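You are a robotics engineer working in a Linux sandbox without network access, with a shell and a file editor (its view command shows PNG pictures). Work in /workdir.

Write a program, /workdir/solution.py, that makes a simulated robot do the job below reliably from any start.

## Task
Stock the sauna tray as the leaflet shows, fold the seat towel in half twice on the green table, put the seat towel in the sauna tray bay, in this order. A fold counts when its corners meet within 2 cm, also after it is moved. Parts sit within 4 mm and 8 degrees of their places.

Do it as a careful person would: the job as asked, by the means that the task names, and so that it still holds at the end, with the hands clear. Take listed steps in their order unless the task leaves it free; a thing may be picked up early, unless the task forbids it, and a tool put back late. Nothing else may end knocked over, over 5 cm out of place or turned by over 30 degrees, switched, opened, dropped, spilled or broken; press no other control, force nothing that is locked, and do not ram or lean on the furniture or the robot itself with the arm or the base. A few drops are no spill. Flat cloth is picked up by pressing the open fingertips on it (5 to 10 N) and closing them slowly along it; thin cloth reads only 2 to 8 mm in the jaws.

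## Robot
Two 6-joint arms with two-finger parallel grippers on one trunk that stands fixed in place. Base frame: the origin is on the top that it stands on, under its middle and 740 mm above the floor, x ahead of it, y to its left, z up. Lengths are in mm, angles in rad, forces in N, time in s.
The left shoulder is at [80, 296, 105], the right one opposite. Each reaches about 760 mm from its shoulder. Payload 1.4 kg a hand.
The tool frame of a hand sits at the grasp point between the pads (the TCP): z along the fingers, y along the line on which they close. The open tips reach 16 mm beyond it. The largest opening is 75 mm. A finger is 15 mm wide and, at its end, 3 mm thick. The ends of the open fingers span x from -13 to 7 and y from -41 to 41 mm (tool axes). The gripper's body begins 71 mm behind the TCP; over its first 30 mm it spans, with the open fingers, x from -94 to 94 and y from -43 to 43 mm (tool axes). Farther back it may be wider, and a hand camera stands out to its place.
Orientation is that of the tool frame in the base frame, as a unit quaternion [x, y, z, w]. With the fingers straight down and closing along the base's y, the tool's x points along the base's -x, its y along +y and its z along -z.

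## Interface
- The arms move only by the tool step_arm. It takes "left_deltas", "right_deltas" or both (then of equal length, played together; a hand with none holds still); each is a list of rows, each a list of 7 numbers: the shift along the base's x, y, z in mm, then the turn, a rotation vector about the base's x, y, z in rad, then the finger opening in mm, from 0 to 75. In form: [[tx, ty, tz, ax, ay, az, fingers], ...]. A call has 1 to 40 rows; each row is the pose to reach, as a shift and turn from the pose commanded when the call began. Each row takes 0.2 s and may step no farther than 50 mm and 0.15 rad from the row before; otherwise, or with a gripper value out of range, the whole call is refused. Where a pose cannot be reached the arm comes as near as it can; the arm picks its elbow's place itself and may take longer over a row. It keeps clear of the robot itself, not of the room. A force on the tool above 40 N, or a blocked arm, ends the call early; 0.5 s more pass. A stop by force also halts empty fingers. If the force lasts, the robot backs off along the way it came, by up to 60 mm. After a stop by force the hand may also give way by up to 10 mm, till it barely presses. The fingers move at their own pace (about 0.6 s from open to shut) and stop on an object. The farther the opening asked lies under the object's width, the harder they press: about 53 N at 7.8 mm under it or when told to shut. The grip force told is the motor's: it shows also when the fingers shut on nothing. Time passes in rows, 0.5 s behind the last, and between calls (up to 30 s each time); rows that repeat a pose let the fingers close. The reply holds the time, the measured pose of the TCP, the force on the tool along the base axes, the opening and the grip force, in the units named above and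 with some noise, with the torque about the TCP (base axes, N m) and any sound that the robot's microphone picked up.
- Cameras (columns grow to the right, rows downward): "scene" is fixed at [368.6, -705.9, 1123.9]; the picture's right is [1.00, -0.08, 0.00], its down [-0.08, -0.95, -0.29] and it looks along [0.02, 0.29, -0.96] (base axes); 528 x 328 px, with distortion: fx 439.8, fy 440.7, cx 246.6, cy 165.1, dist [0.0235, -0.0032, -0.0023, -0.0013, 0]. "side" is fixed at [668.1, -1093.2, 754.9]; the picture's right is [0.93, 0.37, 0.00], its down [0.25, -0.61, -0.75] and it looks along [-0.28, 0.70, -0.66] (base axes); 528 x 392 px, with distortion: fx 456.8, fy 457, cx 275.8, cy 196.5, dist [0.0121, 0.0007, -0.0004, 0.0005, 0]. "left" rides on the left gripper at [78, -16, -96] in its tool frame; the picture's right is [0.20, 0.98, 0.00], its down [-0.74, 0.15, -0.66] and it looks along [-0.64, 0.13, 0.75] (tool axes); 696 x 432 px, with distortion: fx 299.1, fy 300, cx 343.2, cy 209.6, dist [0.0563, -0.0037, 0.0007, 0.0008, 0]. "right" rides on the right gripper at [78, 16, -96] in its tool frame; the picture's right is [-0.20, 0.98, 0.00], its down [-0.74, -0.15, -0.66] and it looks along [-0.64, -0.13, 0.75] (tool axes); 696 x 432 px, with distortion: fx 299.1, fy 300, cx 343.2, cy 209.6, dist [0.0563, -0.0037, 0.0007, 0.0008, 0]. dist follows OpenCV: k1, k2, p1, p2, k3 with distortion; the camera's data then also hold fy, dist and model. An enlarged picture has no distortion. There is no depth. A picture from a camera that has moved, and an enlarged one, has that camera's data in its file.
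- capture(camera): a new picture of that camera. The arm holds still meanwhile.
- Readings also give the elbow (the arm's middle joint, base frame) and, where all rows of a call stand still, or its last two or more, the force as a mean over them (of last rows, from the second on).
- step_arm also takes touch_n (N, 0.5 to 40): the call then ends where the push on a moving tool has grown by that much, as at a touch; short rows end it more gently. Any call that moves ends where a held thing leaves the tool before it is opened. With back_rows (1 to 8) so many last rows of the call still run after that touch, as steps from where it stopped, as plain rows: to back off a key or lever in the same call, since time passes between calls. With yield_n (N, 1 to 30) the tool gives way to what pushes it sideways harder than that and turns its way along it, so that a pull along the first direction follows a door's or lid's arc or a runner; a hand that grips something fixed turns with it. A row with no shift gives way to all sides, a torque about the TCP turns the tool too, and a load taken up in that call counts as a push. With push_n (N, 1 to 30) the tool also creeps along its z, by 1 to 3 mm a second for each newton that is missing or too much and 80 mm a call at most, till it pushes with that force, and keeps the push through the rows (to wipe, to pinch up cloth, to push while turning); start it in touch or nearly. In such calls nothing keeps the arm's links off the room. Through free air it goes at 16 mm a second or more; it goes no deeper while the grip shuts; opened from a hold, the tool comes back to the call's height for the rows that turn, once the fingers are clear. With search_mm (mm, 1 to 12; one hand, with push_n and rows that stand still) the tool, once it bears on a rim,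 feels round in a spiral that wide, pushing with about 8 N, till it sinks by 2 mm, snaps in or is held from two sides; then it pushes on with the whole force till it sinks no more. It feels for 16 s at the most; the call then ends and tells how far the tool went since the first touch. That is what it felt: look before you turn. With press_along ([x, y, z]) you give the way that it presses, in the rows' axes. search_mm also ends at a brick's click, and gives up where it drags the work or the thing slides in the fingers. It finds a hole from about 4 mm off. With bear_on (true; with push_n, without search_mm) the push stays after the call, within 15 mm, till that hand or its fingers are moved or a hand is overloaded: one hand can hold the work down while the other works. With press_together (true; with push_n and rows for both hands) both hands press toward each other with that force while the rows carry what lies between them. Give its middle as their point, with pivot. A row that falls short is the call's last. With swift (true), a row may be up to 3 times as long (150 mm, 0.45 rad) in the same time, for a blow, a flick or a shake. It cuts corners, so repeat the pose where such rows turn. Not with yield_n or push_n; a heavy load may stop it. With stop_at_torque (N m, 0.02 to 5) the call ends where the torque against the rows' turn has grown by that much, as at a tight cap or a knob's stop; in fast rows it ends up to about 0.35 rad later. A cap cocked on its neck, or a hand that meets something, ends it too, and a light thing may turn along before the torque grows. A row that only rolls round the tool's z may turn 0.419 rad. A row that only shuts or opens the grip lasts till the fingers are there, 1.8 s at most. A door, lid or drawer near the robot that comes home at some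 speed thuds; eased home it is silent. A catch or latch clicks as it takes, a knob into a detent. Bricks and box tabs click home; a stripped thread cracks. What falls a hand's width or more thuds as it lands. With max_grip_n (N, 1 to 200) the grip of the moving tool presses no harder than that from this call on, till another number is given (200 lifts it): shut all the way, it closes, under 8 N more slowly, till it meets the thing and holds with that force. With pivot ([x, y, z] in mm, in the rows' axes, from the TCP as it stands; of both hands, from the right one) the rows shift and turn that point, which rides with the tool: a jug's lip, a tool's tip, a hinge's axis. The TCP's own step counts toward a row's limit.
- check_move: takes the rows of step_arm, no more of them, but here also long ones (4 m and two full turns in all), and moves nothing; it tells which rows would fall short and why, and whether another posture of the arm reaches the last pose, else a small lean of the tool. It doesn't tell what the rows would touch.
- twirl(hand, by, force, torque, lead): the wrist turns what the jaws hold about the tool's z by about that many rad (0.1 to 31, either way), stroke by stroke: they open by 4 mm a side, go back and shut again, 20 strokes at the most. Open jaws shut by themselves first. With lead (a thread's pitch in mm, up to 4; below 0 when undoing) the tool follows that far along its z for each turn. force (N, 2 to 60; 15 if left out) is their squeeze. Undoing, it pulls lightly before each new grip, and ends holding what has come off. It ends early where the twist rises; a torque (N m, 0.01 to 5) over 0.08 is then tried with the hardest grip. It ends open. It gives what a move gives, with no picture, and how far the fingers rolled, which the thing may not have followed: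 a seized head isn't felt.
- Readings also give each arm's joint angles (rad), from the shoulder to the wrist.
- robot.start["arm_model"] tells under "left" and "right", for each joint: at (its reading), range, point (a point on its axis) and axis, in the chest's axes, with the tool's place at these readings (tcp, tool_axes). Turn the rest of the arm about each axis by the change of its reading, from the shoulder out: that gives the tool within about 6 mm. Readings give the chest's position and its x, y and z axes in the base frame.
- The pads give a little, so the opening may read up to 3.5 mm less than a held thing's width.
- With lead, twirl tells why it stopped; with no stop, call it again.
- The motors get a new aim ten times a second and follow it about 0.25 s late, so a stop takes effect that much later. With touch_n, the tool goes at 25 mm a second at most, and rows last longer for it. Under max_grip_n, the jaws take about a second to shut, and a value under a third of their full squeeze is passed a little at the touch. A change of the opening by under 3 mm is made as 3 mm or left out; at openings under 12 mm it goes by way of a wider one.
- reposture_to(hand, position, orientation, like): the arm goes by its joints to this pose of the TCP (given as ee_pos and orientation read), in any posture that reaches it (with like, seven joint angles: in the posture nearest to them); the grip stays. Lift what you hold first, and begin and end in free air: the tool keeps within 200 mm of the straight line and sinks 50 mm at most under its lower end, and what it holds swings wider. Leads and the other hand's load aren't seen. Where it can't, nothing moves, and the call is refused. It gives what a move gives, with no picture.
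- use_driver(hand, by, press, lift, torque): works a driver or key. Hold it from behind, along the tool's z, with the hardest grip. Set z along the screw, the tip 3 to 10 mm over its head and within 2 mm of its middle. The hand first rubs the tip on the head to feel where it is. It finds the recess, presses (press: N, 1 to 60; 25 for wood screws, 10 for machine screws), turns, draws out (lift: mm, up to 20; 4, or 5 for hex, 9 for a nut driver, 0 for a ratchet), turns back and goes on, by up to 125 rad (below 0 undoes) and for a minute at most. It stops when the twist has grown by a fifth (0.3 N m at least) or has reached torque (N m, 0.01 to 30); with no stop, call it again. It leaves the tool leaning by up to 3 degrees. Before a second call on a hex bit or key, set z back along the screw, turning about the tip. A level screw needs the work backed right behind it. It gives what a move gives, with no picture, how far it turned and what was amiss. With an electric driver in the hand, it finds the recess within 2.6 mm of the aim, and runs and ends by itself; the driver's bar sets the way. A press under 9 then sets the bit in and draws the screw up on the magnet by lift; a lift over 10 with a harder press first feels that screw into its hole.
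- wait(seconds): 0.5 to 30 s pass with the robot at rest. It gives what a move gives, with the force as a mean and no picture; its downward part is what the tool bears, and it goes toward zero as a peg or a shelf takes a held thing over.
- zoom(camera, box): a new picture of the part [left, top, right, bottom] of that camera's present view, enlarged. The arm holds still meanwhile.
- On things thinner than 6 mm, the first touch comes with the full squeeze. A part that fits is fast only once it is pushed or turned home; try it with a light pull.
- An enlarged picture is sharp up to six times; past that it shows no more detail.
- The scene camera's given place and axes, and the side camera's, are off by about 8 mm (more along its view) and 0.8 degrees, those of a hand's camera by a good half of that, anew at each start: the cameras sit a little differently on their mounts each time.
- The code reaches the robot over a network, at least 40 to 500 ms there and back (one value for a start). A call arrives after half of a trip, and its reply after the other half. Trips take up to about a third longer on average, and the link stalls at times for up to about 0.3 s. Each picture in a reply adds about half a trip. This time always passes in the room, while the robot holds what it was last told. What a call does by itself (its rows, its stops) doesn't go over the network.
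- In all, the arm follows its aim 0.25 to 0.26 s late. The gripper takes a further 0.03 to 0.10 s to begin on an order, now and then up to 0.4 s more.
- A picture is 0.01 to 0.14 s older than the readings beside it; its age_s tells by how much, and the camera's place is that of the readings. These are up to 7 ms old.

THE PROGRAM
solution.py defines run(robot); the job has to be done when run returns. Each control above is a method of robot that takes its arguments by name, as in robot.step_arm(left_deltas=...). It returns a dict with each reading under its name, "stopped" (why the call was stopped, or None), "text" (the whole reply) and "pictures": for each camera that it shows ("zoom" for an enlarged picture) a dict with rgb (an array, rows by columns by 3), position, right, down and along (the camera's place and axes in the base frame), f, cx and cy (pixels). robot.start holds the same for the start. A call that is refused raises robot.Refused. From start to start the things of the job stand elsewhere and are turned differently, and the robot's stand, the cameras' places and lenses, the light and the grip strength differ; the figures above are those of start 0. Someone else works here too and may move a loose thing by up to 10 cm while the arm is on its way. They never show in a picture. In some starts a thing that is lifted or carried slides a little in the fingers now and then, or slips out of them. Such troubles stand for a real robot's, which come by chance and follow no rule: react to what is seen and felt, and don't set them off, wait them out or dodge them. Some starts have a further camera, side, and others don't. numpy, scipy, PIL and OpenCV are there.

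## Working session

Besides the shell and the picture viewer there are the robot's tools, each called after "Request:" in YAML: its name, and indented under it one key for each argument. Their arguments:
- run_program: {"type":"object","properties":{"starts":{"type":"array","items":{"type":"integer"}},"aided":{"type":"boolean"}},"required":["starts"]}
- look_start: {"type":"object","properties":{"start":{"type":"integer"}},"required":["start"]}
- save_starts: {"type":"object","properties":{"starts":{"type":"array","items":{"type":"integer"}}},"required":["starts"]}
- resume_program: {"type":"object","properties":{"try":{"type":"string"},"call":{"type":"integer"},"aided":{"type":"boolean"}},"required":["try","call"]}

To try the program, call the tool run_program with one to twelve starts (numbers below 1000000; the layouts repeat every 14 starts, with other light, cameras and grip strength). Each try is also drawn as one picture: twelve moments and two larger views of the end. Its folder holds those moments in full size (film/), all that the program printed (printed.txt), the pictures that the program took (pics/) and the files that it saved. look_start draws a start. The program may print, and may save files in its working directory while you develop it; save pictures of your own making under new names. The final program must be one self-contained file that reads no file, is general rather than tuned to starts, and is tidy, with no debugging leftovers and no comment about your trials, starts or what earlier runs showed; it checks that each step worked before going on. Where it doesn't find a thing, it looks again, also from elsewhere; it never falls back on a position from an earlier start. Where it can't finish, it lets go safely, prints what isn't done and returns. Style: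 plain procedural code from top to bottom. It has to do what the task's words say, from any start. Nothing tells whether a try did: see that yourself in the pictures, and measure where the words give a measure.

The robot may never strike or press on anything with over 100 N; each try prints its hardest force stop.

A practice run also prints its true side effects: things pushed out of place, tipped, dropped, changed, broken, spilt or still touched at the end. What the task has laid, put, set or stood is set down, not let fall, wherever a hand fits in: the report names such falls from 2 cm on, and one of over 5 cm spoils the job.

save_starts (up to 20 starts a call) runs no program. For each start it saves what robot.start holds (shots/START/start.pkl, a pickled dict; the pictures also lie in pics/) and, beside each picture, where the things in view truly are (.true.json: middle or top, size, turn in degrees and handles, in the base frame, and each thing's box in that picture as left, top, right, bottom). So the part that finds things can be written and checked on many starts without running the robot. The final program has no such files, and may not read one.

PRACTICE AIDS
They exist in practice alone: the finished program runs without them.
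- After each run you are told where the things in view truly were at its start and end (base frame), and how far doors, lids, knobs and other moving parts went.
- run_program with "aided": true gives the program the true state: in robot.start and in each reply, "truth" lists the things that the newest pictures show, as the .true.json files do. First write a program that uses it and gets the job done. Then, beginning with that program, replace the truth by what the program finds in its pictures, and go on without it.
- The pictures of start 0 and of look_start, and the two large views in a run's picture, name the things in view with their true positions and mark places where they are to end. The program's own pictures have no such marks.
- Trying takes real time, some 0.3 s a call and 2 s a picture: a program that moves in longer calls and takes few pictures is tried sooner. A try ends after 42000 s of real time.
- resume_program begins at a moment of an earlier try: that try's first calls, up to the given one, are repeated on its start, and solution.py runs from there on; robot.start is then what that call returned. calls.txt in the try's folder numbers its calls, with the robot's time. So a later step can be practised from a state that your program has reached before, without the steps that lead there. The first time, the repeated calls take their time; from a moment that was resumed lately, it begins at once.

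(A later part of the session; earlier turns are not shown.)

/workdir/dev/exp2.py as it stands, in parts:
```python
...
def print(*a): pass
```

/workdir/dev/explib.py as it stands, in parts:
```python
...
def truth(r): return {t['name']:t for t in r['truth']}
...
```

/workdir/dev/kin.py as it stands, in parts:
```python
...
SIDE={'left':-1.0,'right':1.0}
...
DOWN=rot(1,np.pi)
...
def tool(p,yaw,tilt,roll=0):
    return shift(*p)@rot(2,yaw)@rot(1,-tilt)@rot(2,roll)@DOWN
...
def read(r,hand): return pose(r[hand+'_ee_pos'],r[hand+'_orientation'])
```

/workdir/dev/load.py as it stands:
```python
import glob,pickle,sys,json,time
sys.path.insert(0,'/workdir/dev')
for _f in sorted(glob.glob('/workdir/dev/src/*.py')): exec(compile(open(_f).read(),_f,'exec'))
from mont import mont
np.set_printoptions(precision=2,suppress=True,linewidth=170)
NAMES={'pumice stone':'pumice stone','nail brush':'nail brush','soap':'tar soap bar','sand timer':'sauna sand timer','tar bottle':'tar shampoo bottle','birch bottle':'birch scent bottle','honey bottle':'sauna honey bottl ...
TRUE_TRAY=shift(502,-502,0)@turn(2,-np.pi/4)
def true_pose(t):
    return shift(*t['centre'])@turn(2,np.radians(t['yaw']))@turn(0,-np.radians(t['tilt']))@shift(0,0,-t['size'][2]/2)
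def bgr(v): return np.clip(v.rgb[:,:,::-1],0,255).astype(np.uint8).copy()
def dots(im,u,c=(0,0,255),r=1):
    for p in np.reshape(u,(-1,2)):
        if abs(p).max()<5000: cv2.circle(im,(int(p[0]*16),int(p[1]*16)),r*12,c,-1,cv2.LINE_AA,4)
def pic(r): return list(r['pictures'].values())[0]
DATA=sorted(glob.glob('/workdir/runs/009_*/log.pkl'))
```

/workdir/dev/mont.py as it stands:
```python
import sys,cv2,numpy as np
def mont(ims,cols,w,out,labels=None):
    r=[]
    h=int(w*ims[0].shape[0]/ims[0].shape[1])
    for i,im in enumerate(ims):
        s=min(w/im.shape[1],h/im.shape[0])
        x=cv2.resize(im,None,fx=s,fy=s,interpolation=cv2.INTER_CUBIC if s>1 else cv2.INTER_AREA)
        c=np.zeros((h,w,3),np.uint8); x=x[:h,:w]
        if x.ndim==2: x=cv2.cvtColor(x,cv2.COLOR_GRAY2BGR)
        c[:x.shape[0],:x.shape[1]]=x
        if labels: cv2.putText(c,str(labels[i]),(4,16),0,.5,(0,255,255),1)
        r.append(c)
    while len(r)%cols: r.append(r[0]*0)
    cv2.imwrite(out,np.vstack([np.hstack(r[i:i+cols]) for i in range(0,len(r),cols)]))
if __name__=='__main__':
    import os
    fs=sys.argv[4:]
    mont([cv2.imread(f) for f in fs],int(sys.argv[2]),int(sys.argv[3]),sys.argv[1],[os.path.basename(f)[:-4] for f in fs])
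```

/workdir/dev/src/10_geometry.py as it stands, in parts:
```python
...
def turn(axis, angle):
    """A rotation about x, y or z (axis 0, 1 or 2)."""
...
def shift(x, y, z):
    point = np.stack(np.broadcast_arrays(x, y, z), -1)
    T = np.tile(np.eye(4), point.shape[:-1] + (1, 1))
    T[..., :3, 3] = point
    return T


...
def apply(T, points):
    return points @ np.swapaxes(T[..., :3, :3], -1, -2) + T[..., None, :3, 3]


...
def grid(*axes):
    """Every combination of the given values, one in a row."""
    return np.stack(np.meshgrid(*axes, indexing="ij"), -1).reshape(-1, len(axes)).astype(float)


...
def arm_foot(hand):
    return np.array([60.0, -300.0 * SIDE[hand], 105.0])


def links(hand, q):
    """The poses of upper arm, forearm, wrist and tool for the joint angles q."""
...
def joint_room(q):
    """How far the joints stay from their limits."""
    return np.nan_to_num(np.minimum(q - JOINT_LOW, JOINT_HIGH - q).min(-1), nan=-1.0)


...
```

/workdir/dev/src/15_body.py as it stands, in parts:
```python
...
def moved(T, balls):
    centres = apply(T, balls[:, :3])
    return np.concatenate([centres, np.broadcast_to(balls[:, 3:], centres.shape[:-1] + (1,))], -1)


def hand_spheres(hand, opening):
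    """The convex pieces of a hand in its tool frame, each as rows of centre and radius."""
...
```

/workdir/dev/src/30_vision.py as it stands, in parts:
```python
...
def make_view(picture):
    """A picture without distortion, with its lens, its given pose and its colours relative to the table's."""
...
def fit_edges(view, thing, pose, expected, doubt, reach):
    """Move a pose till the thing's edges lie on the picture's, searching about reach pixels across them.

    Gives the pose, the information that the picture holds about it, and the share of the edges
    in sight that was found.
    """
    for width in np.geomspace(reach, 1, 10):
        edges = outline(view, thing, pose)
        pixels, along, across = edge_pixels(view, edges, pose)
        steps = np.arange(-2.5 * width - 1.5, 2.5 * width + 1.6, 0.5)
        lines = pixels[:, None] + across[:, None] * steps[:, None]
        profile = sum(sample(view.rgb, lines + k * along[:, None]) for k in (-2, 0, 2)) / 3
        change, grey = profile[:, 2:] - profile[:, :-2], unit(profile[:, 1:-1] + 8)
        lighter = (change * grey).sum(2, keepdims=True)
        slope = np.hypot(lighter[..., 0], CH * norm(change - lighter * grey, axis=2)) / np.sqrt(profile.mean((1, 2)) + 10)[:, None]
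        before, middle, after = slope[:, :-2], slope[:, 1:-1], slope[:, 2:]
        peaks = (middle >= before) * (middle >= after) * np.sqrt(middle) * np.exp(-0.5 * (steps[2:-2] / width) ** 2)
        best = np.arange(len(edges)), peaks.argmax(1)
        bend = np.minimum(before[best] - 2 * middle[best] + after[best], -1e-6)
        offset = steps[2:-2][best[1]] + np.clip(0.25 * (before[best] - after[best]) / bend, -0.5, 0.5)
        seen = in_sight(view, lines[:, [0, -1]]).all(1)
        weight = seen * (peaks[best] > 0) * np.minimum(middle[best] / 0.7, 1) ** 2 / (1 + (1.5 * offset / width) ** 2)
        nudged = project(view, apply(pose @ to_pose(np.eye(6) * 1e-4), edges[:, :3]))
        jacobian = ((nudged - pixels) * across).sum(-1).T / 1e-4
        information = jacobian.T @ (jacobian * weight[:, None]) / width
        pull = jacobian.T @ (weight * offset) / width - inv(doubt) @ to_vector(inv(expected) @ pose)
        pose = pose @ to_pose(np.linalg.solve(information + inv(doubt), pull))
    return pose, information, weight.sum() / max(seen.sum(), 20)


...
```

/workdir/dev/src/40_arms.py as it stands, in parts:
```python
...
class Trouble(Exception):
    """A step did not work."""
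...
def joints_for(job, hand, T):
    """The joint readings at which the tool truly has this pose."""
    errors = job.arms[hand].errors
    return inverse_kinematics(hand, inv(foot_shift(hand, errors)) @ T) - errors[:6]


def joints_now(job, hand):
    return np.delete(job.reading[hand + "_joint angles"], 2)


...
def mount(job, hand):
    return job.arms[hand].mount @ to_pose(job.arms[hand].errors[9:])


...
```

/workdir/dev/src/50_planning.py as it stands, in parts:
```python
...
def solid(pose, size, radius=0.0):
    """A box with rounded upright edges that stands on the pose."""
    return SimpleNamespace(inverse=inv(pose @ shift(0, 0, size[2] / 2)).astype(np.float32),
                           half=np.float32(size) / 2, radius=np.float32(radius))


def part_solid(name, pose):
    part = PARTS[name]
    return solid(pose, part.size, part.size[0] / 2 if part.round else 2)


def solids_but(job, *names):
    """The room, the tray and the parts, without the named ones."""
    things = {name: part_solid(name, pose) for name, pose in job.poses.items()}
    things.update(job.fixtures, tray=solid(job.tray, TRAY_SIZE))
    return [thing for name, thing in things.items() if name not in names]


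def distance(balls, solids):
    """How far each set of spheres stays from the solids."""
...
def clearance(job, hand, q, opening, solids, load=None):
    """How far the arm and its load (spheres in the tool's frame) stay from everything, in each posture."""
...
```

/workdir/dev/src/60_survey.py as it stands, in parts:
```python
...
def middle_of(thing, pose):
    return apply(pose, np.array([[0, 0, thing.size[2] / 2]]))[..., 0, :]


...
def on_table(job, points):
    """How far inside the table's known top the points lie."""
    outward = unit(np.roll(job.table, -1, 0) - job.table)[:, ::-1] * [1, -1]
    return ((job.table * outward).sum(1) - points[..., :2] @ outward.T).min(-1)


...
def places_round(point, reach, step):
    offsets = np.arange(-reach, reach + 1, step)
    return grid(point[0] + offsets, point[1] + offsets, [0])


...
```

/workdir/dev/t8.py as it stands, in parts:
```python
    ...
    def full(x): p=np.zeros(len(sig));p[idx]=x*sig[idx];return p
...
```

View /workdir/tmp/a.png

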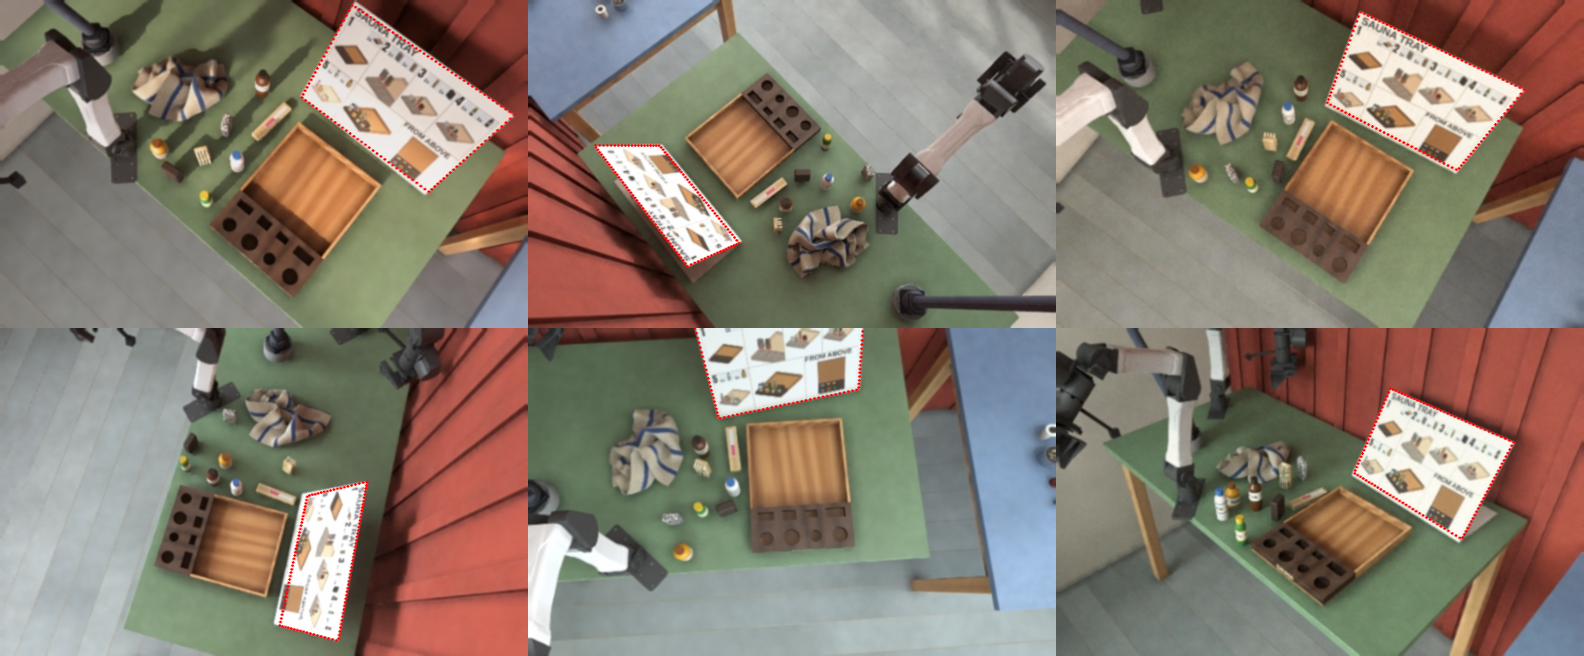

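```bash
cd /workdir && sed -i 's/CH \* norm(change/2 * norm(change/' dev/src/30_vision.py && cat > dev/src/70_grasps.py <<'E'


# ---------------------------------------------------------------- choosing grasps

def grasps_of(name):
    """The ways to take a part: tool poses in its frame, the widths between the pads, and how much each is worth."""
    part = PARTS[name]
    top = part.size[2] - (32 if part.round else 8)
    sides = np.arange(1 if part.round else 4 // len(part.turns)) * np.pi / 2
    side, tilt, height, offset = grid(sides, np.radians(np.arange(-180, 180, 7.5)), np.arange(top, 10, -8), [-1, 0, 1]).T
    across = abs(np.sin(side)) > 0.5
    width, face = np.where(across, *part.size[:2]), np.where(across, *part.size[1::-1])
    tools = turn(2, side) @ shift(offset * (face / 2 - 11), 0, height) @ turn(1, -tilt) @ DOWN
    body = moved(tools, np.vstack(hand_spheres("right", 0)[4:]))
    fits = (distance(body, [part_solid(name, np.eye(4))]) > 10) & ((offset == 0) | ((face > 38) & (not part.round)))
    worth = -2.0 * across - 1.5 * abs(offset) - 0.02 * abs(height - 0.7 * part.size[2])
    return SimpleNamespace(tool=tools[fits], width=width[fits], worth=worth[fits])


def some(grasps, chosen):
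    return SimpleNamespace(**{key: values[chosen] for key, values in vars(grasps).items()})


def pocket_pose(job, name):
    return job.tray @ shift(*PARTS[name].pocket, TRAY_FLOOR)


def backed_off(tool, length):
    return tool @ shift(0, 0, -np.asarray(length))


def rate_grasps(job, name, grasps, poses, play_room, solids):
    """For each pose of the part and each grasp, the best tool pose and a score for the room that it has.

    The hand has to come along its fingers, open by play_room, and rise or sink with the part.
    """
    tools = poses[:, None, None] @ turn(2, PARTS[name].turns)[:, None] @ grasps.tool
    q = joints_for(job, "right", tools)
    scores = np.full(tools.shape[:3], -np.inf)
    at = np.nonzero((joint_room(q) > 0.06) & (q[..., 1] > -0.8) & (abs(q[..., 4] - np.pi / 2) < 1.25) & (tools[..., 2, 2] < 0.15))
    room = np.full(len(at[0]), 16.0)
    for back, up in ((0, 0), (0, 38), (55, 0), (28, 0), (0, 19)):
        for width in set(grasps.width):
            i = np.nonzero((room > 0) & (grasps.width[at[2]] == width))[0]
            if len(i):
                way = joints_for(job, "right", shift(0, 0, up) @ backed_off(tools[at][i], back))
                room[i] = np.minimum(room[i], clearance(job, "right", way, min(width + play_room * (up == 0), 75), solids))
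    scores[at] = np.where(room > 3, room - 3 * abs(q[at][:, 4] - np.pi / 2) - 0.7 * abs(q[at][:, 5]), -np.inf)
    best = scores.argmax(1)[:, None]
    return np.take_along_axis(tools, best[..., None, None], 1)[:, 0], np.take_along_axis(scores, best, 1)[:, 0]


def rate_picks(job, name, grasps, *ignored):
    tools, scores = rate_grasps(job, name, grasps, job.poses[name][None], 20, solids_but(job, name, *ignored))
    lever = norm((tools[0, :, :3, 3] - middle_of(PARTS[name], job.poses[name]))[:, :2], axis=1)
    return tools[0], scores[0] - 0.05 * lever


def rate_insertions(job, name, grasps):
    """Like rate_grasps, for the pocket; the hand camera has to see the part's foot."""
    tools, scores = rate_grasps(job, name, grasps, pocket_pose(job, name)[None], 12, solids_but(job, name))
    foot = inv(grasps.tool @ mount(job, "right"))[:, :3, 3]
    slope = foot[:, 1] / np.maximum(foot[:, 2], 1)
    tilt = np.arccos(np.clip(-grasps.tool[:, 2, 2], -1, 1))
    return tools[0], np.where((slope > -0.55) & (slope < -0.1), scores[0] - 2 * tilt, -np.inf)


def free_spots(job, name):
    """Upright poses on the open table where the part can be set down, in random order."""
    places = places_round(arm_foot("right"), 500, 20)
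    places = places[(on_table(job, places) > 50) & (abs(norm(places[:, :2] - arm_foot("right")[:2], axis=1) - 320) < 170)]
    places = places[distance(np.c_[places + [0, 0, 10], np.zeros(len(places))][:, None], solids_but(job, name)) > 55]
    poses = (shift(*places.T)[:, None] @ turn(2, HEADINGS[:24 // len(PARTS[name].turns)])).reshape(-1, 4, 4)
    return job.rng.permutation(poses)


def plan_move(job, name):
    """The grasp and tool poses that take a part to its pocket, or else to a spot where it can be taken better."""
    grasps = grasps_of(name)
    picks, pick_scores = rate_picks(job, name, grasps)
    places, place_scores = rate_insertions(job, name, grasps)
    scores = both(pick_scores, place_scores) + grasps.worth
    i = scores.argmax()
    best = SimpleNamespace(score=scores[i], grasp=some(grasps, i), pick=picks[i], place=places[i], pocket=True)
    first, second = (np.argsort(-(s + grasps.worth))[:min(24, np.isfinite(s).sum())] for s in (pick_scores, place_scores))
    spots = free_spots(job, name)
    for batch in range(0, min(len(spots), 4000) if len(first) and len(second) else 0, 200):
        if best.score > (2 if best.pocket else 6 - batch / 400):
            break
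        poses = spots[batch:batch + 200]
        sets, set_scores = rate_grasps(job, name, some(grasps, first), poses, 20, solids_but(job, name))
        scores = both(pick_scores[first], set_scores) + grasps.worth[first]
        kept = np.argsort(-scores.max(1))[:25]
        again = rate_grasps(job, name, some(grasps, second), poses[kept], 20, solids_but(job, name))[1]
        scores = both(scores[kept], both(again, place_scores[second]).max(1, keepdims=True)) - 2
        spot, i = np.unravel_index(scores.argmax(), scores.shape)
        if scores[spot, i] > best.score:
            best = SimpleNamespace(score=scores[spot, i], grasp=some(grasps, first[i]), pick=picks[first[i]],
                                   place=sets[kept[spot], i], pocket=False)
    return best if np.isfinite(best.score) else None


def both(a, b):
    """The score of two things that both have to go well."""
    return 0.8 * np.minimum(a, b) + 0.2 * np.maximum(a, b)
E
cat >> dev/load.py <<'E'
def truth_job(s):
    S=pickle.load(open(f'/workdir/shots/{s}/start.pkl','rb'));tr={}
    for f in glob.glob(f'/workdir/shots/{s}/**/*.true.json',recursive=True):
        d=json.load(open(f));tr.update({t['name']:t for t in (d if isinstance(d,list) else d['things'])})
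    job=SimpleNamespace(reading=S,arms={},poses={},fixtures={},tray=TRUE_TRAY,rng=np.random.default_rng(0),truth=tr)
    for h in SIDE: job.arms[h]=SimpleNamespace(errors=np.zeros(15),mount=inv(links(h,joints_now(job,h))[3])@make_view(S['pictures'][h]).pose,opening=75.)
    job.fixtures['trunk']=solid(np.eye(4),(110,110,2000),55)
    job.fixtures['wall']=solid(shift(332,332,-100)@turn(2,-np.pi/4)@shift(0,200,0),(4000,400,2000))
    lf=tr.get('leaflet',{'centre':[730,-250],'yaw':-45});job.leaflet=shift(*lf['centre'][:2],0)@turn(2,np.radians(lf['yaw']))@shift(0,-96.5,0)@turn(0,LEAFLET_LEAN)
    job.fixtures['leaflet']=solid(job.leaflet@shift(0,40,-30),LEAFLET.size+[0,80,30])
    job.fixtures['towel']=solid(shift(*tr['seat towel']['centre'][:2],0),(190,190,55),95)
    job.table=apply(shift(375,-191,0)@turn(2,-np.pi/4),np.array([[-640,-340,0],[640,-340,0],[640,340,0],[-640,340,0.]]))[:,:2]
    for n in PARTS:
        if NAMES[n] in tr: job.poses[n]=true_pose(tr[NAMES[n]])
    return job
E
cat > dev/t12.py <<'E'
exec(open('dev/load.py').read())
for s in map(int,sys.argv[1:]):
    job=truth_job(s);out=[]
    for name in PARTS:
        if name not in job.poses: out.append(name[:4]+' ?');job.poses[name]=pocket_pose(job,name);continue
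        for k in range(3):
            t0=time.time();p=plan_move(job,name)
            if p is None: out.append(name[:4]+' NONE');break
            G=p.grasp.tool
            out.append('%s%s %.0f t%d h%d w%d %.0fs'%(name[:4],'' if p.pocket else '*',p.score,np.degrees(np.arctan2(G[2,0]*-1,-G[2,2])),G[2,3],p.grasp.width,time.time()-t0))
            job.poses[name]=p.place@inv(G)
            if p.pocket: break
        job.poses[name]=pocket_pose(job,name)
    print(s,' | '.join(out),flush=True)
E
(python3 dev/t12.py 0 1 2 3 4 5 6 > tmp/o1 2>&1 & python3 dev/t12.py 7 8 9 10 11 12 13 > tmp/o2 2>&1; wait; cat tmp/o1 tmp/o2)
```

```text
0 pumi 15 t0 h59 w20 0s | nail 15 t15 h61 w24 0s | soap* 9 t-7 h62 w24 1s | soap 10 t30 h62 w24 0s | sand NONE | tar  14 t37 h73 w38 1s | birc 14 t-14 h66 w29 1s | hone 5 t-14 h48 w41 0s | loti 16 t0 h71 w34 1s
1 pumi 13 t22 h67 w20 0s | nail 5 t7 h61 w34 0s | soap 9 t30 h62 w24 0s | sand NONE | tar  14 t37 h73 w38 1s | birc 14 t-14 h66 w29 1s | hone 5 t-7 h48 w41 0s | loti 16 t0 h71 w34 1s
2 pumi 14 t7 h59 w20 0s | nail 7 t-14 h77 w34 0s | soap NONE | sand NONE | tar  12 t52 h65 w38 1s | birc 12 t-22 h66 w29 1s | hone 7 t-7 h48 w41 0s | loti 12 t0 h71 w34 0s
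3 pumi 15 t0 h59 w20 0s | nail 15 t7 h61 w24 0s | soap* 9 t0 h46 w24 2s | soap 10 t30 h62 w24 0s | sand NONE | tar  14 t37 h73 w38 1s | birc 14 t-14 h66 w29 1s | hone 3 t-22 h48 w41 0s | loti 16 t0 h71 w34 1s
4 pumi 15 t0 h67 w20 0s | nail 15 t7 h61 w24 0s | soap 9 t30 h62 w24 0s | sand NONE | tar  14 t37 h73 w38 1s | birc 14 t-14 h66 w29 1s | hone 6 t-7 h48 w41 0s | loti 16 t0 h71 w34 1s
5 pumi 15 t0 h59 w20 0s | nail 14 t30 h69 w24 0s | soap 7 t30 h62 w24 0s | sand NONE | tar  14 t37 h73 w38 0s | birc 14 t-14 h66 w29 1s | hone 7 t60 h48 w41 1s | loti 16 t0 h71 w34 1s
6 pumi NONE | nail 7 t15 h77 w24 0s | soap* 8 t0 h62 w50 1s | soap 9 t30 h62 w24 0s | sand NONE | tar  14 t37 h73 w38 0s | birc 14 t-14 h66 w29 0s | hone 7 t60 h48 w41 0s | loti 16 t0 h71 w34 0s
7 pumi 12 t15 h67 w42 0s | nail 10 t15 h77 w24 0s | soap 9 t30 h62 w24 0s | sand NONE | tar  14 t37 h73 w38 0s | birc 14 t-14 h66 w29 0s | hone 6 t-7 h48 w41 0s | loti 16 t0 h71 w34 1s
8 pumi 5 t-22 h59 w42 0s | nail 8 t-14 h77 w34 0s | soap* 8 t0 h62 w50 1s | soap 9 t30 h62 w24 0s | sand NONE | tar  14 t37 h73 w38 0s | birc 14 t-14 h66 w29 1s | hone 7 t60 h48 w41 1s | loti 16 t0 h71 w34 1s
9 pumi 15 t7 h67 w20 0s | nail 5 t37 h69 w34 0s | soap 4 t30 h62 w24 0s | sand NONE | tar  14 t37 h73 w38 0s | birc 14 t-14 h66 w29 1s | hone 7 t-7 h48 w41 0s | loti 16 t0 h71 w34 1s
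10 pumi 9 t0 h67 w20 0s | nail 13 t7 h69 w24 0s | soap 2 t30 h62 w24 0s | sand NONE | tar  14 t37 h73 w38 1s | birc 14 t-14 h66 w29 1s | hone 8 t60 h48 w41 0s | loti 16 t0 h71 w34 1s
11 pumi 9 t15 h67 w42 0s | nail 15 t7 h69 w24 0s | soap 9 t30 h62 w24 0s | sand NONE | tar  14 t37 h73 w38 1s | birc 14 t-14 h66 w29 1s | hone 7 t-7 h48 w41 0s | loti 16 t0 h71 w34 0s
12 pumi* 10 t-37 h27 w20 1s | pumi 15 t0 h59 w20 0s | nail 7 t30 h53 w24 0s | soap 9 t30 h62 w24 0s | sand NONE | tar  14 t37 h73 w38 1s | birc 14 t-14 h66 w29 0s | hone 3 t0 h48 w41 0s | loti 16 t0 h71 w34 1s
13 pumi 15 t0 h59 w20 0s | nail 5 t7 h61 w34 0s | soap 8 t30 h62 w24 0s | sand NONE | tar  14 t37 h73 w38 1s | birc 14 t-14 h66 w29 1s | hone 7 t60 h48 w41 0s | loti 16 t0 h71 w34 1s
```

```bash
cd /workdir && cat > dev/t13.py <<'E'
exec(open('dev/load.py').read())
def show(g,s,n=8):
    for i in np.argsort(-s)[:n]:
        if np.isfinite(s[i]): G=g.tool[i];print('   %.1f'%s[i],'z',G[:3,2],'x',G[:3,0],'at',G[:3,3],g.width[i])
    print('   n',np.isfinite(s).sum())
job=truth_job(0)
for n in list(PARTS)[:3]: job.poses[n]=pocket_pose(job,n)
name='sand timer';g=grasps_of(name)
print('pick');show(g,rate_picks(job,name,g)[1])
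print('insert');show(g,rate_insertions(job,name,g)[1])
print('insert any');show(g,rate_grasps(job,name,g,pocket_pose(job,name)[None],12,solids_but(job,name))[1][0])
ps=rate_picks(job,name,g)[1];gg=some(g,np.isfinite(ps))
t,s=rate_grasps(job,name,gg,free_spots(job,name)[:300],20,solids_but(job,name))
print('stand');show(gg,np.minimum(s.max(0),ps[np.isfinite(ps)]))
E
python3 dev/t13.py
```

```text
pick
   n 0
insert
   14.9 z [ 0.38  0.   -0.92] x [-0.92  0.   -0.38] at [ 0.  0. 98.] 18.0
   14.9 z [ 0.38  0.   -0.92] x [-0.92  0.   -0.38] at [ 0.  0. 90.] 18.0
   14.9 z [ 0.38  0.   -0.92] x [-0.92  0.   -0.38] at [ 0.  0. 82.] 18.0
   14.6 z [ 0.5   0.   -0.87] x [-0.87  0.   -0.5 ] at [ 0.  0. 82.] 18.0
   14.6 z [ 0.5   0.   -0.87] x [-0.87  0.   -0.5 ] at [ 0.  0. 74.] 18.0
   12.9 z [ 0.61  0.   -0.79] x [-0.79  0.   -0.61] at [ 0.  0. 74.] 18.0
   n 6
insert any
   15.7 z [ 0.38  0.   -0.92] x [-0.92  0.   -0.38] at [  0.   0. 106.] 18.0
   15.7 z [ 0.38  0.   -0.92] x [-0.92  0.   -0.38] at [ 0.  0. 98.] 18.0
   15.7 z [ 0.38  0.   -0.92] x [-0.92  0.   -0.38] at [  0.   0. 114.] 18.0
   15.7 z [ 0.38  0.   -0.92] x [-0.92  0.   -0.38] at [ 0.  0. 90.] 18.0
   15.7 z [ 0.38  0.   -0.92] x [-0.92  0.   -0.38] at [ 0.  0. 82.] 18.0
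   15.6 z [ 0.5   0.   -0.87] x [-0.87  0.   -0.5 ] at [  0.   0. 122.] 18.0
   15.6 z [ 0.5   0.   -0.87] x [-0.87  0.   -0.5 ] at [  0.   0. 114.] 18.0
   15.6 z [ 0.5   0.   -0.87] x [-0.87  0.   -0.5 ] at [  0.   0. 106.] 18.0
   n 29
stand
   n 0
```

```bash
cd /workdir && python3 - <<'E'
s=open('dev/src/70_grasps.py').read()
s=s.replace('''    tools = turn(2, side) @ shift(offset * (face / 2 - 11), 0, height) @ turn(1, -tilt) @ DOWN
''','''    wide = (face > 38) & (not part.round)
    tools = turn(2, side) @ shift(offset * np.where(wide, face / 2 - 11, 20.5 - face / 2), 0, height) @ turn(1, -tilt) @ DOWN
''').replace("((offset == 0) | ((face > 38) & (not part.round)))","((offset == 0) | wide | (offset * np.sin(tilt) < -0.6))")
open('dev/src/70_grasps.py','w').write(s)
E
python3 dev/t13.py | grep -A12 -E "pick|stand" | grep -v insert | head -40
(python3 dev/t12.py 0 1 2 3 4 5 6 > tmp/o1 2>&1 & python3 dev/t12.py 7 8 9 10 11 12 13 > tmp/o2 2>&1; wait; cat tmp/o1 tmp/o2 | grep -o "sand.*| tar")
```

```text
pick
   10.0 z [0. 1. 0.] x [ 0.  0. -1.] at [ -0.  -11.5  66. ] 30.0
   9.7 z [0. 1. 0.] x [ 0.  0. -1.] at [ -0.  -11.5  58. ] 30.0
   9.7 z [0. 1. 0.] x [ 0.  0. -1.] at [ -0.  -11.5  74. ] 30.0
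   9.3 z [0. 1. 0.] x [ 0.  0. -1.] at [ -0.  -11.5  50. ] 30.0
   9.3 z [0.   0.99 0.13] x [ 0.    0.13 -0.99] at [ -0.  -11.5  66. ] 30.0
   9.3 z [0. 1. 0.] x [ 0.  0. -1.] at [ -0.  -11.5  82. ] 30.0
   9.0 z [0.   0.99 0.13] x [ 0.    0.13 -0.99] at [ -0.  -11.5  58. ] 30.0
   8.9 z [0. 1. 0.] x [ 0.  0. -1.] at [ -0.  -11.5  42. ] 30.0
   n 69
   14.9 z [ 0.38  0.   -0.92] x [-0.92  0.   -0.38] at [ 0.  0. 98.] 18.0
   14.9 z [ 0.38  0.   -0.92] x [-0.92  0.   -0.38] at [ 0.  0. 90.] 18.0
--
stand
   n 0
sand NONE | tar
sand NONE | tar
sand NONE | tar
sand* 4 t90 h122 w30 0s | sand 15 t22 h90 w18 0s | tar
sand NONE | tar
sand NONE | tar
sand NONE | tar
sand* 4 t90 h114 w30 1s | sand 14 t22 h90 w18 0s | tar
sand NONE | tar
sand* 2 t90 h106 w30 1s | sand 14 t22 h82 w18 0s | tar
sand* 2 t90 h106 w30 1s | sand 14 t22 h82 w18 0s | tar
sand* 5 t75 h82 w30 1s | sand 14 t22 h90 w18 0s | tar
sand* 3 t90 h114 w30 1s | sand 15 t22 h90 w18 0s | tar
sand* 2 t90 h106 w30 1s | sand 14 t22 h82 w18 0s | tar
```

```bash
cd /workdir && python3 - <<'E'
s=open('dev/src/70_grasps.py').read()
s=s[:s.index('def free_spots')]+'''def both(a, b):
    """The score of two things that both have to go well."""
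    return 0.8 * np.minimum(a, b) + 0.2 * np.maximum(a, b)


def best_few(scores, count):
    return np.argsort(-scores)[:min(count, np.isfinite(scores).sum())]


def free_spots(job, name, stance, shunned):
    """Some poses on the open table, well away from the shunned solids, where the part can be set down."""
    part = PARTS[name]
    places = places_round(arm_foot("right"), 520, 15)
    places = places[(on_table(job, places) > 50) & (abs(norm(places[:, :2] - arm_foot("right")[:2], axis=1) - 330) < 190)]
    stance = shift(*middle_of(part, stance) * [-1, -1, 0]) @ stance
    poses = shift(*job.rng.choice(places, 2500).T) @ turn(2, job.rng.uniform(0, 2 * np.pi, 2500)) @ stance
    skin = moved(poses, np.c_[part.skin[::9, :3], np.zeros(len(part.skin[::9]))])
    return poses[(distance(skin, solids_but(job, name)) > 25) & (distance(skin, shunned) > 110)][:400]


def rate_relays(job, name, grasps, takers, onward, spots):
    """For each of the takers, where best to set the part down for a grasp that has a good onward score."""
    tools, scores = np.zeros_like(grasps.tool), np.full(len(onward), -np.inf)
    seconds, solids = best_few(onward, 12), solids_but(job, name)
    if len(seconds) and len(takers) and len(spots):
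        again = both(rate_grasps(job, name, some(grasps, seconds), spots, 20, solids)[1], onward[seconds]).max(1)
        kept = np.argsort(-again)[:6000 // len(takers)]
        sets, set_scores = rate_grasps(job, name, some(grasps, takers), spots[kept], 20, solids)
        total = both(set_scores, again[kept, None]) + grasps.worth[takers] - 2.5
        tools[takers], scores[takers] = sets[total.argmax(0), np.arange(len(takers))], total.max(0)
    return tools, scores


def plan_move(job, name, shunned=()):
    """The grasp and tool poses that take a part to its pocket, or else to a spot where it can be taken better.

    With solids to shun, the part is only to be moved out of their way.
    """
    grasps, pose = grasps_of(name), job.poses[name]
    picks, pick_scores = rate_picks(job, name, grasps)
    places, direct = rate_insertions(job, name, grasps)
    direct, takers = direct + grasps.worth, best_few(pick_scores + grasps.worth, 40)
    options = [] if shunned else [(places, direct, True)]
    for stage in range(4):
        if options and max(both(pick_scores, scores).max() for _, scores, _ in options) > 7 - 2 * stage:
            break
        upright = free_spots(job, name, np.eye(4), shunned)
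        if stage % 2 == 0 or pose[2, 2] > 0.9:
            options.append((*rate_relays(job, name, grasps, takers, direct, upright), False))
        else:
            tools = pose @ grasps.tool
            from_above = np.nonzero((tools[:, 2, 2] < -0.6) & (tools[:, 2, 3] > 19) & (grasps.tool[:, 2, 2] < 0.1))[0]
            standing = rate_relays(job, name, grasps, job.rng.permutation(from_above)[:80], direct, upright)[1]
            options.append((*rate_relays(job, name, grasps, takers, standing, free_spots(job, name, pose, shunned)), False))
    places, scores, pocket = max(options, key=lambda option: both(pick_scores, option[1]).max())
    i = both(pick_scores, scores).argmax()
    return SimpleNamespace(name=name, score=both(pick_scores, scores)[i], grasp=grasps.tool[i], width=grasps.width[i],
                           pick=picks[i], place=places[i], pocket=pocket)


def plan_step(job, name):
    """The next move towards stocking a part: its own, or that of a neighbour that leaves the hand no room."""
    plan = plan_move(job, name)
    grasps = grasps_of(name)
    if rate_picks(job, name, grasps)[1].max() < 3:
        loose = [other for other in job.poses if other != name and other not in job.stocked]
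        freed = np.array([rate_picks(job, name, grasps, other)[1].max() for other in loose])
        for i in best_few(freed, 3):
            aside = plan_move(job, loose[i], [part_solid(name, job.poses[name])])
            if min(freed[i], aside.score + 4) > plan.score + 4:
                return aside
    if not np.isfinite(plan.score):
        raise Trouble(f"the hand has no way to take the {name}")
    return plan
'''
open('dev/src/70_grasps.py','w').write(s)
E
cat > dev/t12.py <<'E'
exec(open('dev/load.py').read())
for s in map(int,sys.argv[1:]):
    job=truth_job(s);out=[];job.stocked=[]
    for name in PARTS:
        for k in range(5):
            t0=time.time()
            try: p=plan_step(job,name)
            except Trouble: out.append(name[:4]+' NONE');break
            G=p.grasp
            if name in list(PARTS)[:4] or p.score<5 or not p.pocket: out.append('%s%s %.0f t%d h%d w%d%s'%(p.name[:4],'' if p.pocket else '*',p.score,np.degrees(np.arctan2(G[2,0]*-1,-G[2,2])),G[2,3],p.width,' %.0fs'%(time.time()-t0) if time.time()-t0>2 else ''))
            job.poses[p.name]=p.place@inv(G)
            if p.pocket: break
        job.poses[name]=pocket_pose(job,name);job.stocked.append(name)
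    print(s,' | '.join(out),flush=True)
E
(python3 dev/t12.py 0 1 2 3 4 5 6 > tmp/o1 2>&1 & python3 dev/t12.py 7 8 9 10 11 12 13 > tmp/o2 2>&1; wait; cat tmp/o1 tmp/o2)
```

```text
0 pumi 15 t0 h59 w20 | nail 15 t15 h61 w24 | soap* 10 t-7 h62 w24 2s | soap 10 t30 h62 w24 | sand* 4 t90 h90 w30 4s | sand* 8 t52 h74 w30 | sand 14 t22 h90 w18 | hone* 8 t-22 h48 w41 22s
1 pumi 14 t22 h67 w20 | nail* 13 t0 h61 w24 2s | nail 15 t7 h61 w24 | soap 9 t30 h62 w24 | sand* 2 t135 h66 w30 3s | sand* 8 t60 h74 w30 | sand 14 t22 h90 w18 | hone* 8 t-14 h48 w41 22s
2 pumi 14 t7 h67 w20 | nail 8 t-14 h77 w34 | soap NONE | sand* 2 t135 h58 w30 2s | sand* 3 t90 h90 w30 3s | sand* 7 t52 h82 w30 | sand 12 t37 h74 w18 | hone* 9 t-7 h48 w41 30s
3 pumi 15 t0 h59 w20 | nail 15 t7 h61 w24 | soap* 10 t0 h46 w24 2s | soap 10 t30 h62 w24 | sand* 6 t90 h122 w30 | sand 15 t22 h90 w18 | hone* 5 t-22 h32 w41 14s
4 pumi 15 t0 h67 w20 | nail 15 t7 h61 w24 | soap 9 t30 h62 w24 | sand* 2 t90 h34 w30 3s | sand* 8 t52 h66 w30 | sand 14 t30 h74 w18 | hone* 9 t0 h48 w41 28s
5 pumi 15 t0 h59 w20 | nail 14 t30 h69 w24 | soap 7 t30 h62 w24 | sand* 0 t97 h18 w30 62s | sand* 7 t52 h82 w30 | sand 14 t22 h82 w18
6 birc* 13 t7 h66 w29 23s | pumi* 8 t-29 h43 w42 | pumi 15 t22 h59 w20 | nail 8 t-14 h77 w34 | soap 9 t30 h62 w24 | sand* 3 t90 h90 w30 | sand* 7 t52 h90 w30 | sand 14 t22 h90 w18
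7 pumi 12 t15 h67 w42 | nail 11 t15 h77 w24 | soap 9 t30 h62 w24 | sand* 5 t82 h98 w30 4s | sand 15 t22 h90 w18 | hone* 8 t-14 h48 w41 20s
8 pumi* 9 t-22 h27 w42 2s | pumi 15 t15 h67 w20 | nail 8 t-14 h77 w34 | soap* 9 t7 h62 w24 | soap 10 t30 h62 w24 | sand* 3 t90 h82 w30 4s | sand* 8 t52 h74 w30 | sand 14 t22 h90 w18
9 pumi 15 t7 h67 w20 | nail* 11 t45 h61 w34 2s | nail 15 t7 h61 w24 | soap* 6 t37 h62 w24 2s | soap 10 t30 h62 w24 | sand* 3 t90 h90 w30 3s | sand* 8 t52 h74 w30 | sand 14 t22 h90 w18 | hone* 9 t0 h48 w41 26s
10 pumi 10 t0 h59 w20 | nail 13 t7 h69 w24 | soap* 8 t-7 h46 w24 2s | soap 10 t30 h62 w24 | sand* 4 t90 h90 w30 3s | sand* 8 t52 h82 w30 | sand 14 t22 h82 w18
11 pumi 11 t15 h67 w42 | nail 15 t7 h69 w24 | soap 9 t30 h62 w24 | sand* 7 t75 h98 w30 | sand 14 t22 h90 w18 | hone* 9 t0 h48 w41 23s
12 pumi* 11 t-37 h27 w20 3s | pumi 16 t0 h59 w20 | nail 7 t30 h53 w24 | soap 9 t30 h62 w24 | sand* 5 t90 h122 w30 | sand 13 t30 h82 w18 | hone* 6 t0 h48 w41 15s
13 pumi 15 t0 h59 w20 | nail* 12 t37 h69 w24 | nail 14 t7 h69 w24 | soap 8 t30 h62 w24 | sand* 4 t90 h90 w30 3s | sand* 8 t60 h74 w30 | sand 14 t22 h90 w18
```

```bash
cd /workdir && cat > dev/t13.py <<'E'
exec(open('dev/load.py').read())
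def show(g,s,n=2):
    return ' '.join('[%.1f t%d h%d w%d]'%(s[i],np.degrees(np.arctan2(-g.tool[i][2,0],-g.tool[i][2,2])),g.tool[i][2,3],g.width[i]) for i in np.argsort(-s)[:n] if np.isfinite(s[i]))+' n%d'%np.isfinite(s).sum()
for s,name in ((2,'soap'),(5,'sand timer'),(2,'sand timer'),(6,'pumice stone')):
    job=truth_job(s)
    for n in list(PARTS)[:list(PARTS).index(name)]: job.poses[n]=pocket_pose(job,n)
    g=grasps_of(name);print(s,name,job.truth[NAMES[name]]['centre'],job.truth[NAMES[name]]['yaw'],job.truth.get('leaflet',{}).get('centre'),show(g,rate_picks(job,name,g)[1]))
    base=np.isfinite(rate_picks(job,name,g)[1]).sum()
    for o in [*job.poses,*job.fixtures,'tray']:
        sc=rate_picks(job,name,g,o)[1]
        if np.isfinite(sc).sum()>base: print('   without',o,job.poses[o][:2,3] if o in job.poses else '',show(g,sc))
    print('   without all',show(g,rate_picks(job,name,g,*job.poses,'towel','tray')[1]))
E
python3 dev/t13.py
```

```text
2 soap [300.0, -375.0, 35.0] 103.0 None [13.5 t0 h46 w50] [13.5 t0 h62 w50] n182
   without pumice stone [ 372.88 -495.92] [13.5 t0 h46 w50] [13.5 t0 h62 w50] n207
   without birch bottle [ 250. -316.] [13.6 t-22 h54 w24] [13.6 t-22 h46 w24] n295
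   without all [15.7 t0 h30 w50] [15.7 t0 h54 w50] n396
5 sand timer [450.0, -310.0, 9.0] -46.0 None [-0.1 t97 h18 w30] [-0.3 t105 h18 w30] n4
   without lotion bottle [ 365. -385.] [0.3 t105 h34 w30] [0.0 t105 h26 w30] n13
   without tray  [9.7 t90 h66 w30] [9.6 t90 h74 w30] n37
   without all [9.9 t90 h66 w30] [9.6 t90 h58 w30] n124
2 sand timer [482.0, -267.0, 9.0] -44.0 None [5.6 t112 h18 w30] [5.5 t120 h34 w30] n28
   without tar bottle [ 453. -198.] [8.6 t105 h66 w30] [8.3 t105 h58 w30] n104
   without all [10.0 t90 h66 w30] [9.7 t90 h58 w30] n106
6 pumice stone [159.0, -283.0, 38.0] -147.0 [778.0, -270.0, 133.0]  n0
   without birch bottle [ 248. -354.] [7.1 t-29 h43 w42] [6.5 t-22 h19 w42] n6
   without all [12.4 t-37 h27 w42] [11.8 t-37 h43 w42] n27
```

```bash
cd /workdir && cat > dev/t14.py <<'E'
exec(open('dev/load.py').read())
for s in (2,3):
  job=truth_job(s)
  print(job.arms['right'].mount[:3,3])
  for name in PARTS:
    if name in('soap','honey bottle'):
        g=grasps_of(name);t,sc=rate_grasps(job,name,g,pocket_pose(job,name)[None],12,solids_but(job,name));sc=sc[0]
        foot=inv(g.tool@mount(job,'right'))[:,:3,3];sl=foot[:,1]/foot[:,2]
        for i in np.argsort(-sc)[:9 if s==2 else 0]:
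            if np.isfinite(sc[i]): print(name,'%.1f t%d h%d w%d slope %.2f'%(sc[i],np.degrees(np.arctan2(-g.tool[i][2,0],-g.tool[i][2,2])),g.tool[i][2,3],g.width[i],sl[i]),g.tool[i][:2,3],joints_for(job,'right',t[0,i]))
    job.poses[name]=pocket_pose(job,name)
E
python3 dev/t14.py
```

```text
[ 78.08  17.03 -94.84]
honey bottle 8.7 t60 h48 w41 slope -0.42 [0. 0.] [-0.81  0.1   2.38 -0.36  1.32 -0.15]
honey bottle 8.7 t60 h48 w41 slope -0.42 [0. 0.] [-0.81  0.1   2.38 -0.36  1.32 -0.15]
honey bottle 7.4 t52 h48 w41 slope -0.40 [0. 0.] [-0.8   0.12  2.24 -0.12  1.35 -0.17]
honey bottle 7.4 t52 h48 w41 slope -0.40 [0. 0.] [-0.8   0.12  2.24 -0.12  1.35 -0.17]
honey bottle 6.2 t45 h48 w41 slope -0.38 [0. 0.] [-0.78  0.17  2.1   0.11  1.39 -0.19]
honey bottle 6.2 t45 h48 w41 slope -0.38 [0. 0.] [-0.78  0.17  2.1   0.11  1.39 -0.19]
honey bottle 5.0 t37 h48 w41 slope -0.36 [0. 0.] [-0.77  0.24  1.94  0.32  1.42 -0.2 ]
honey bottle 5.0 t37 h48 w41 slope -0.36 [0. 0.] [-0.77  0.24  1.94  0.32  1.42 -0.2 ]
honey bottle 4.7 t-7 h48 w41 slope -0.17 [0. 0.] [-0.88  0.56  1.42  1.14  1.44  1.74]
[ 78.33  16.94 -95.45]
```

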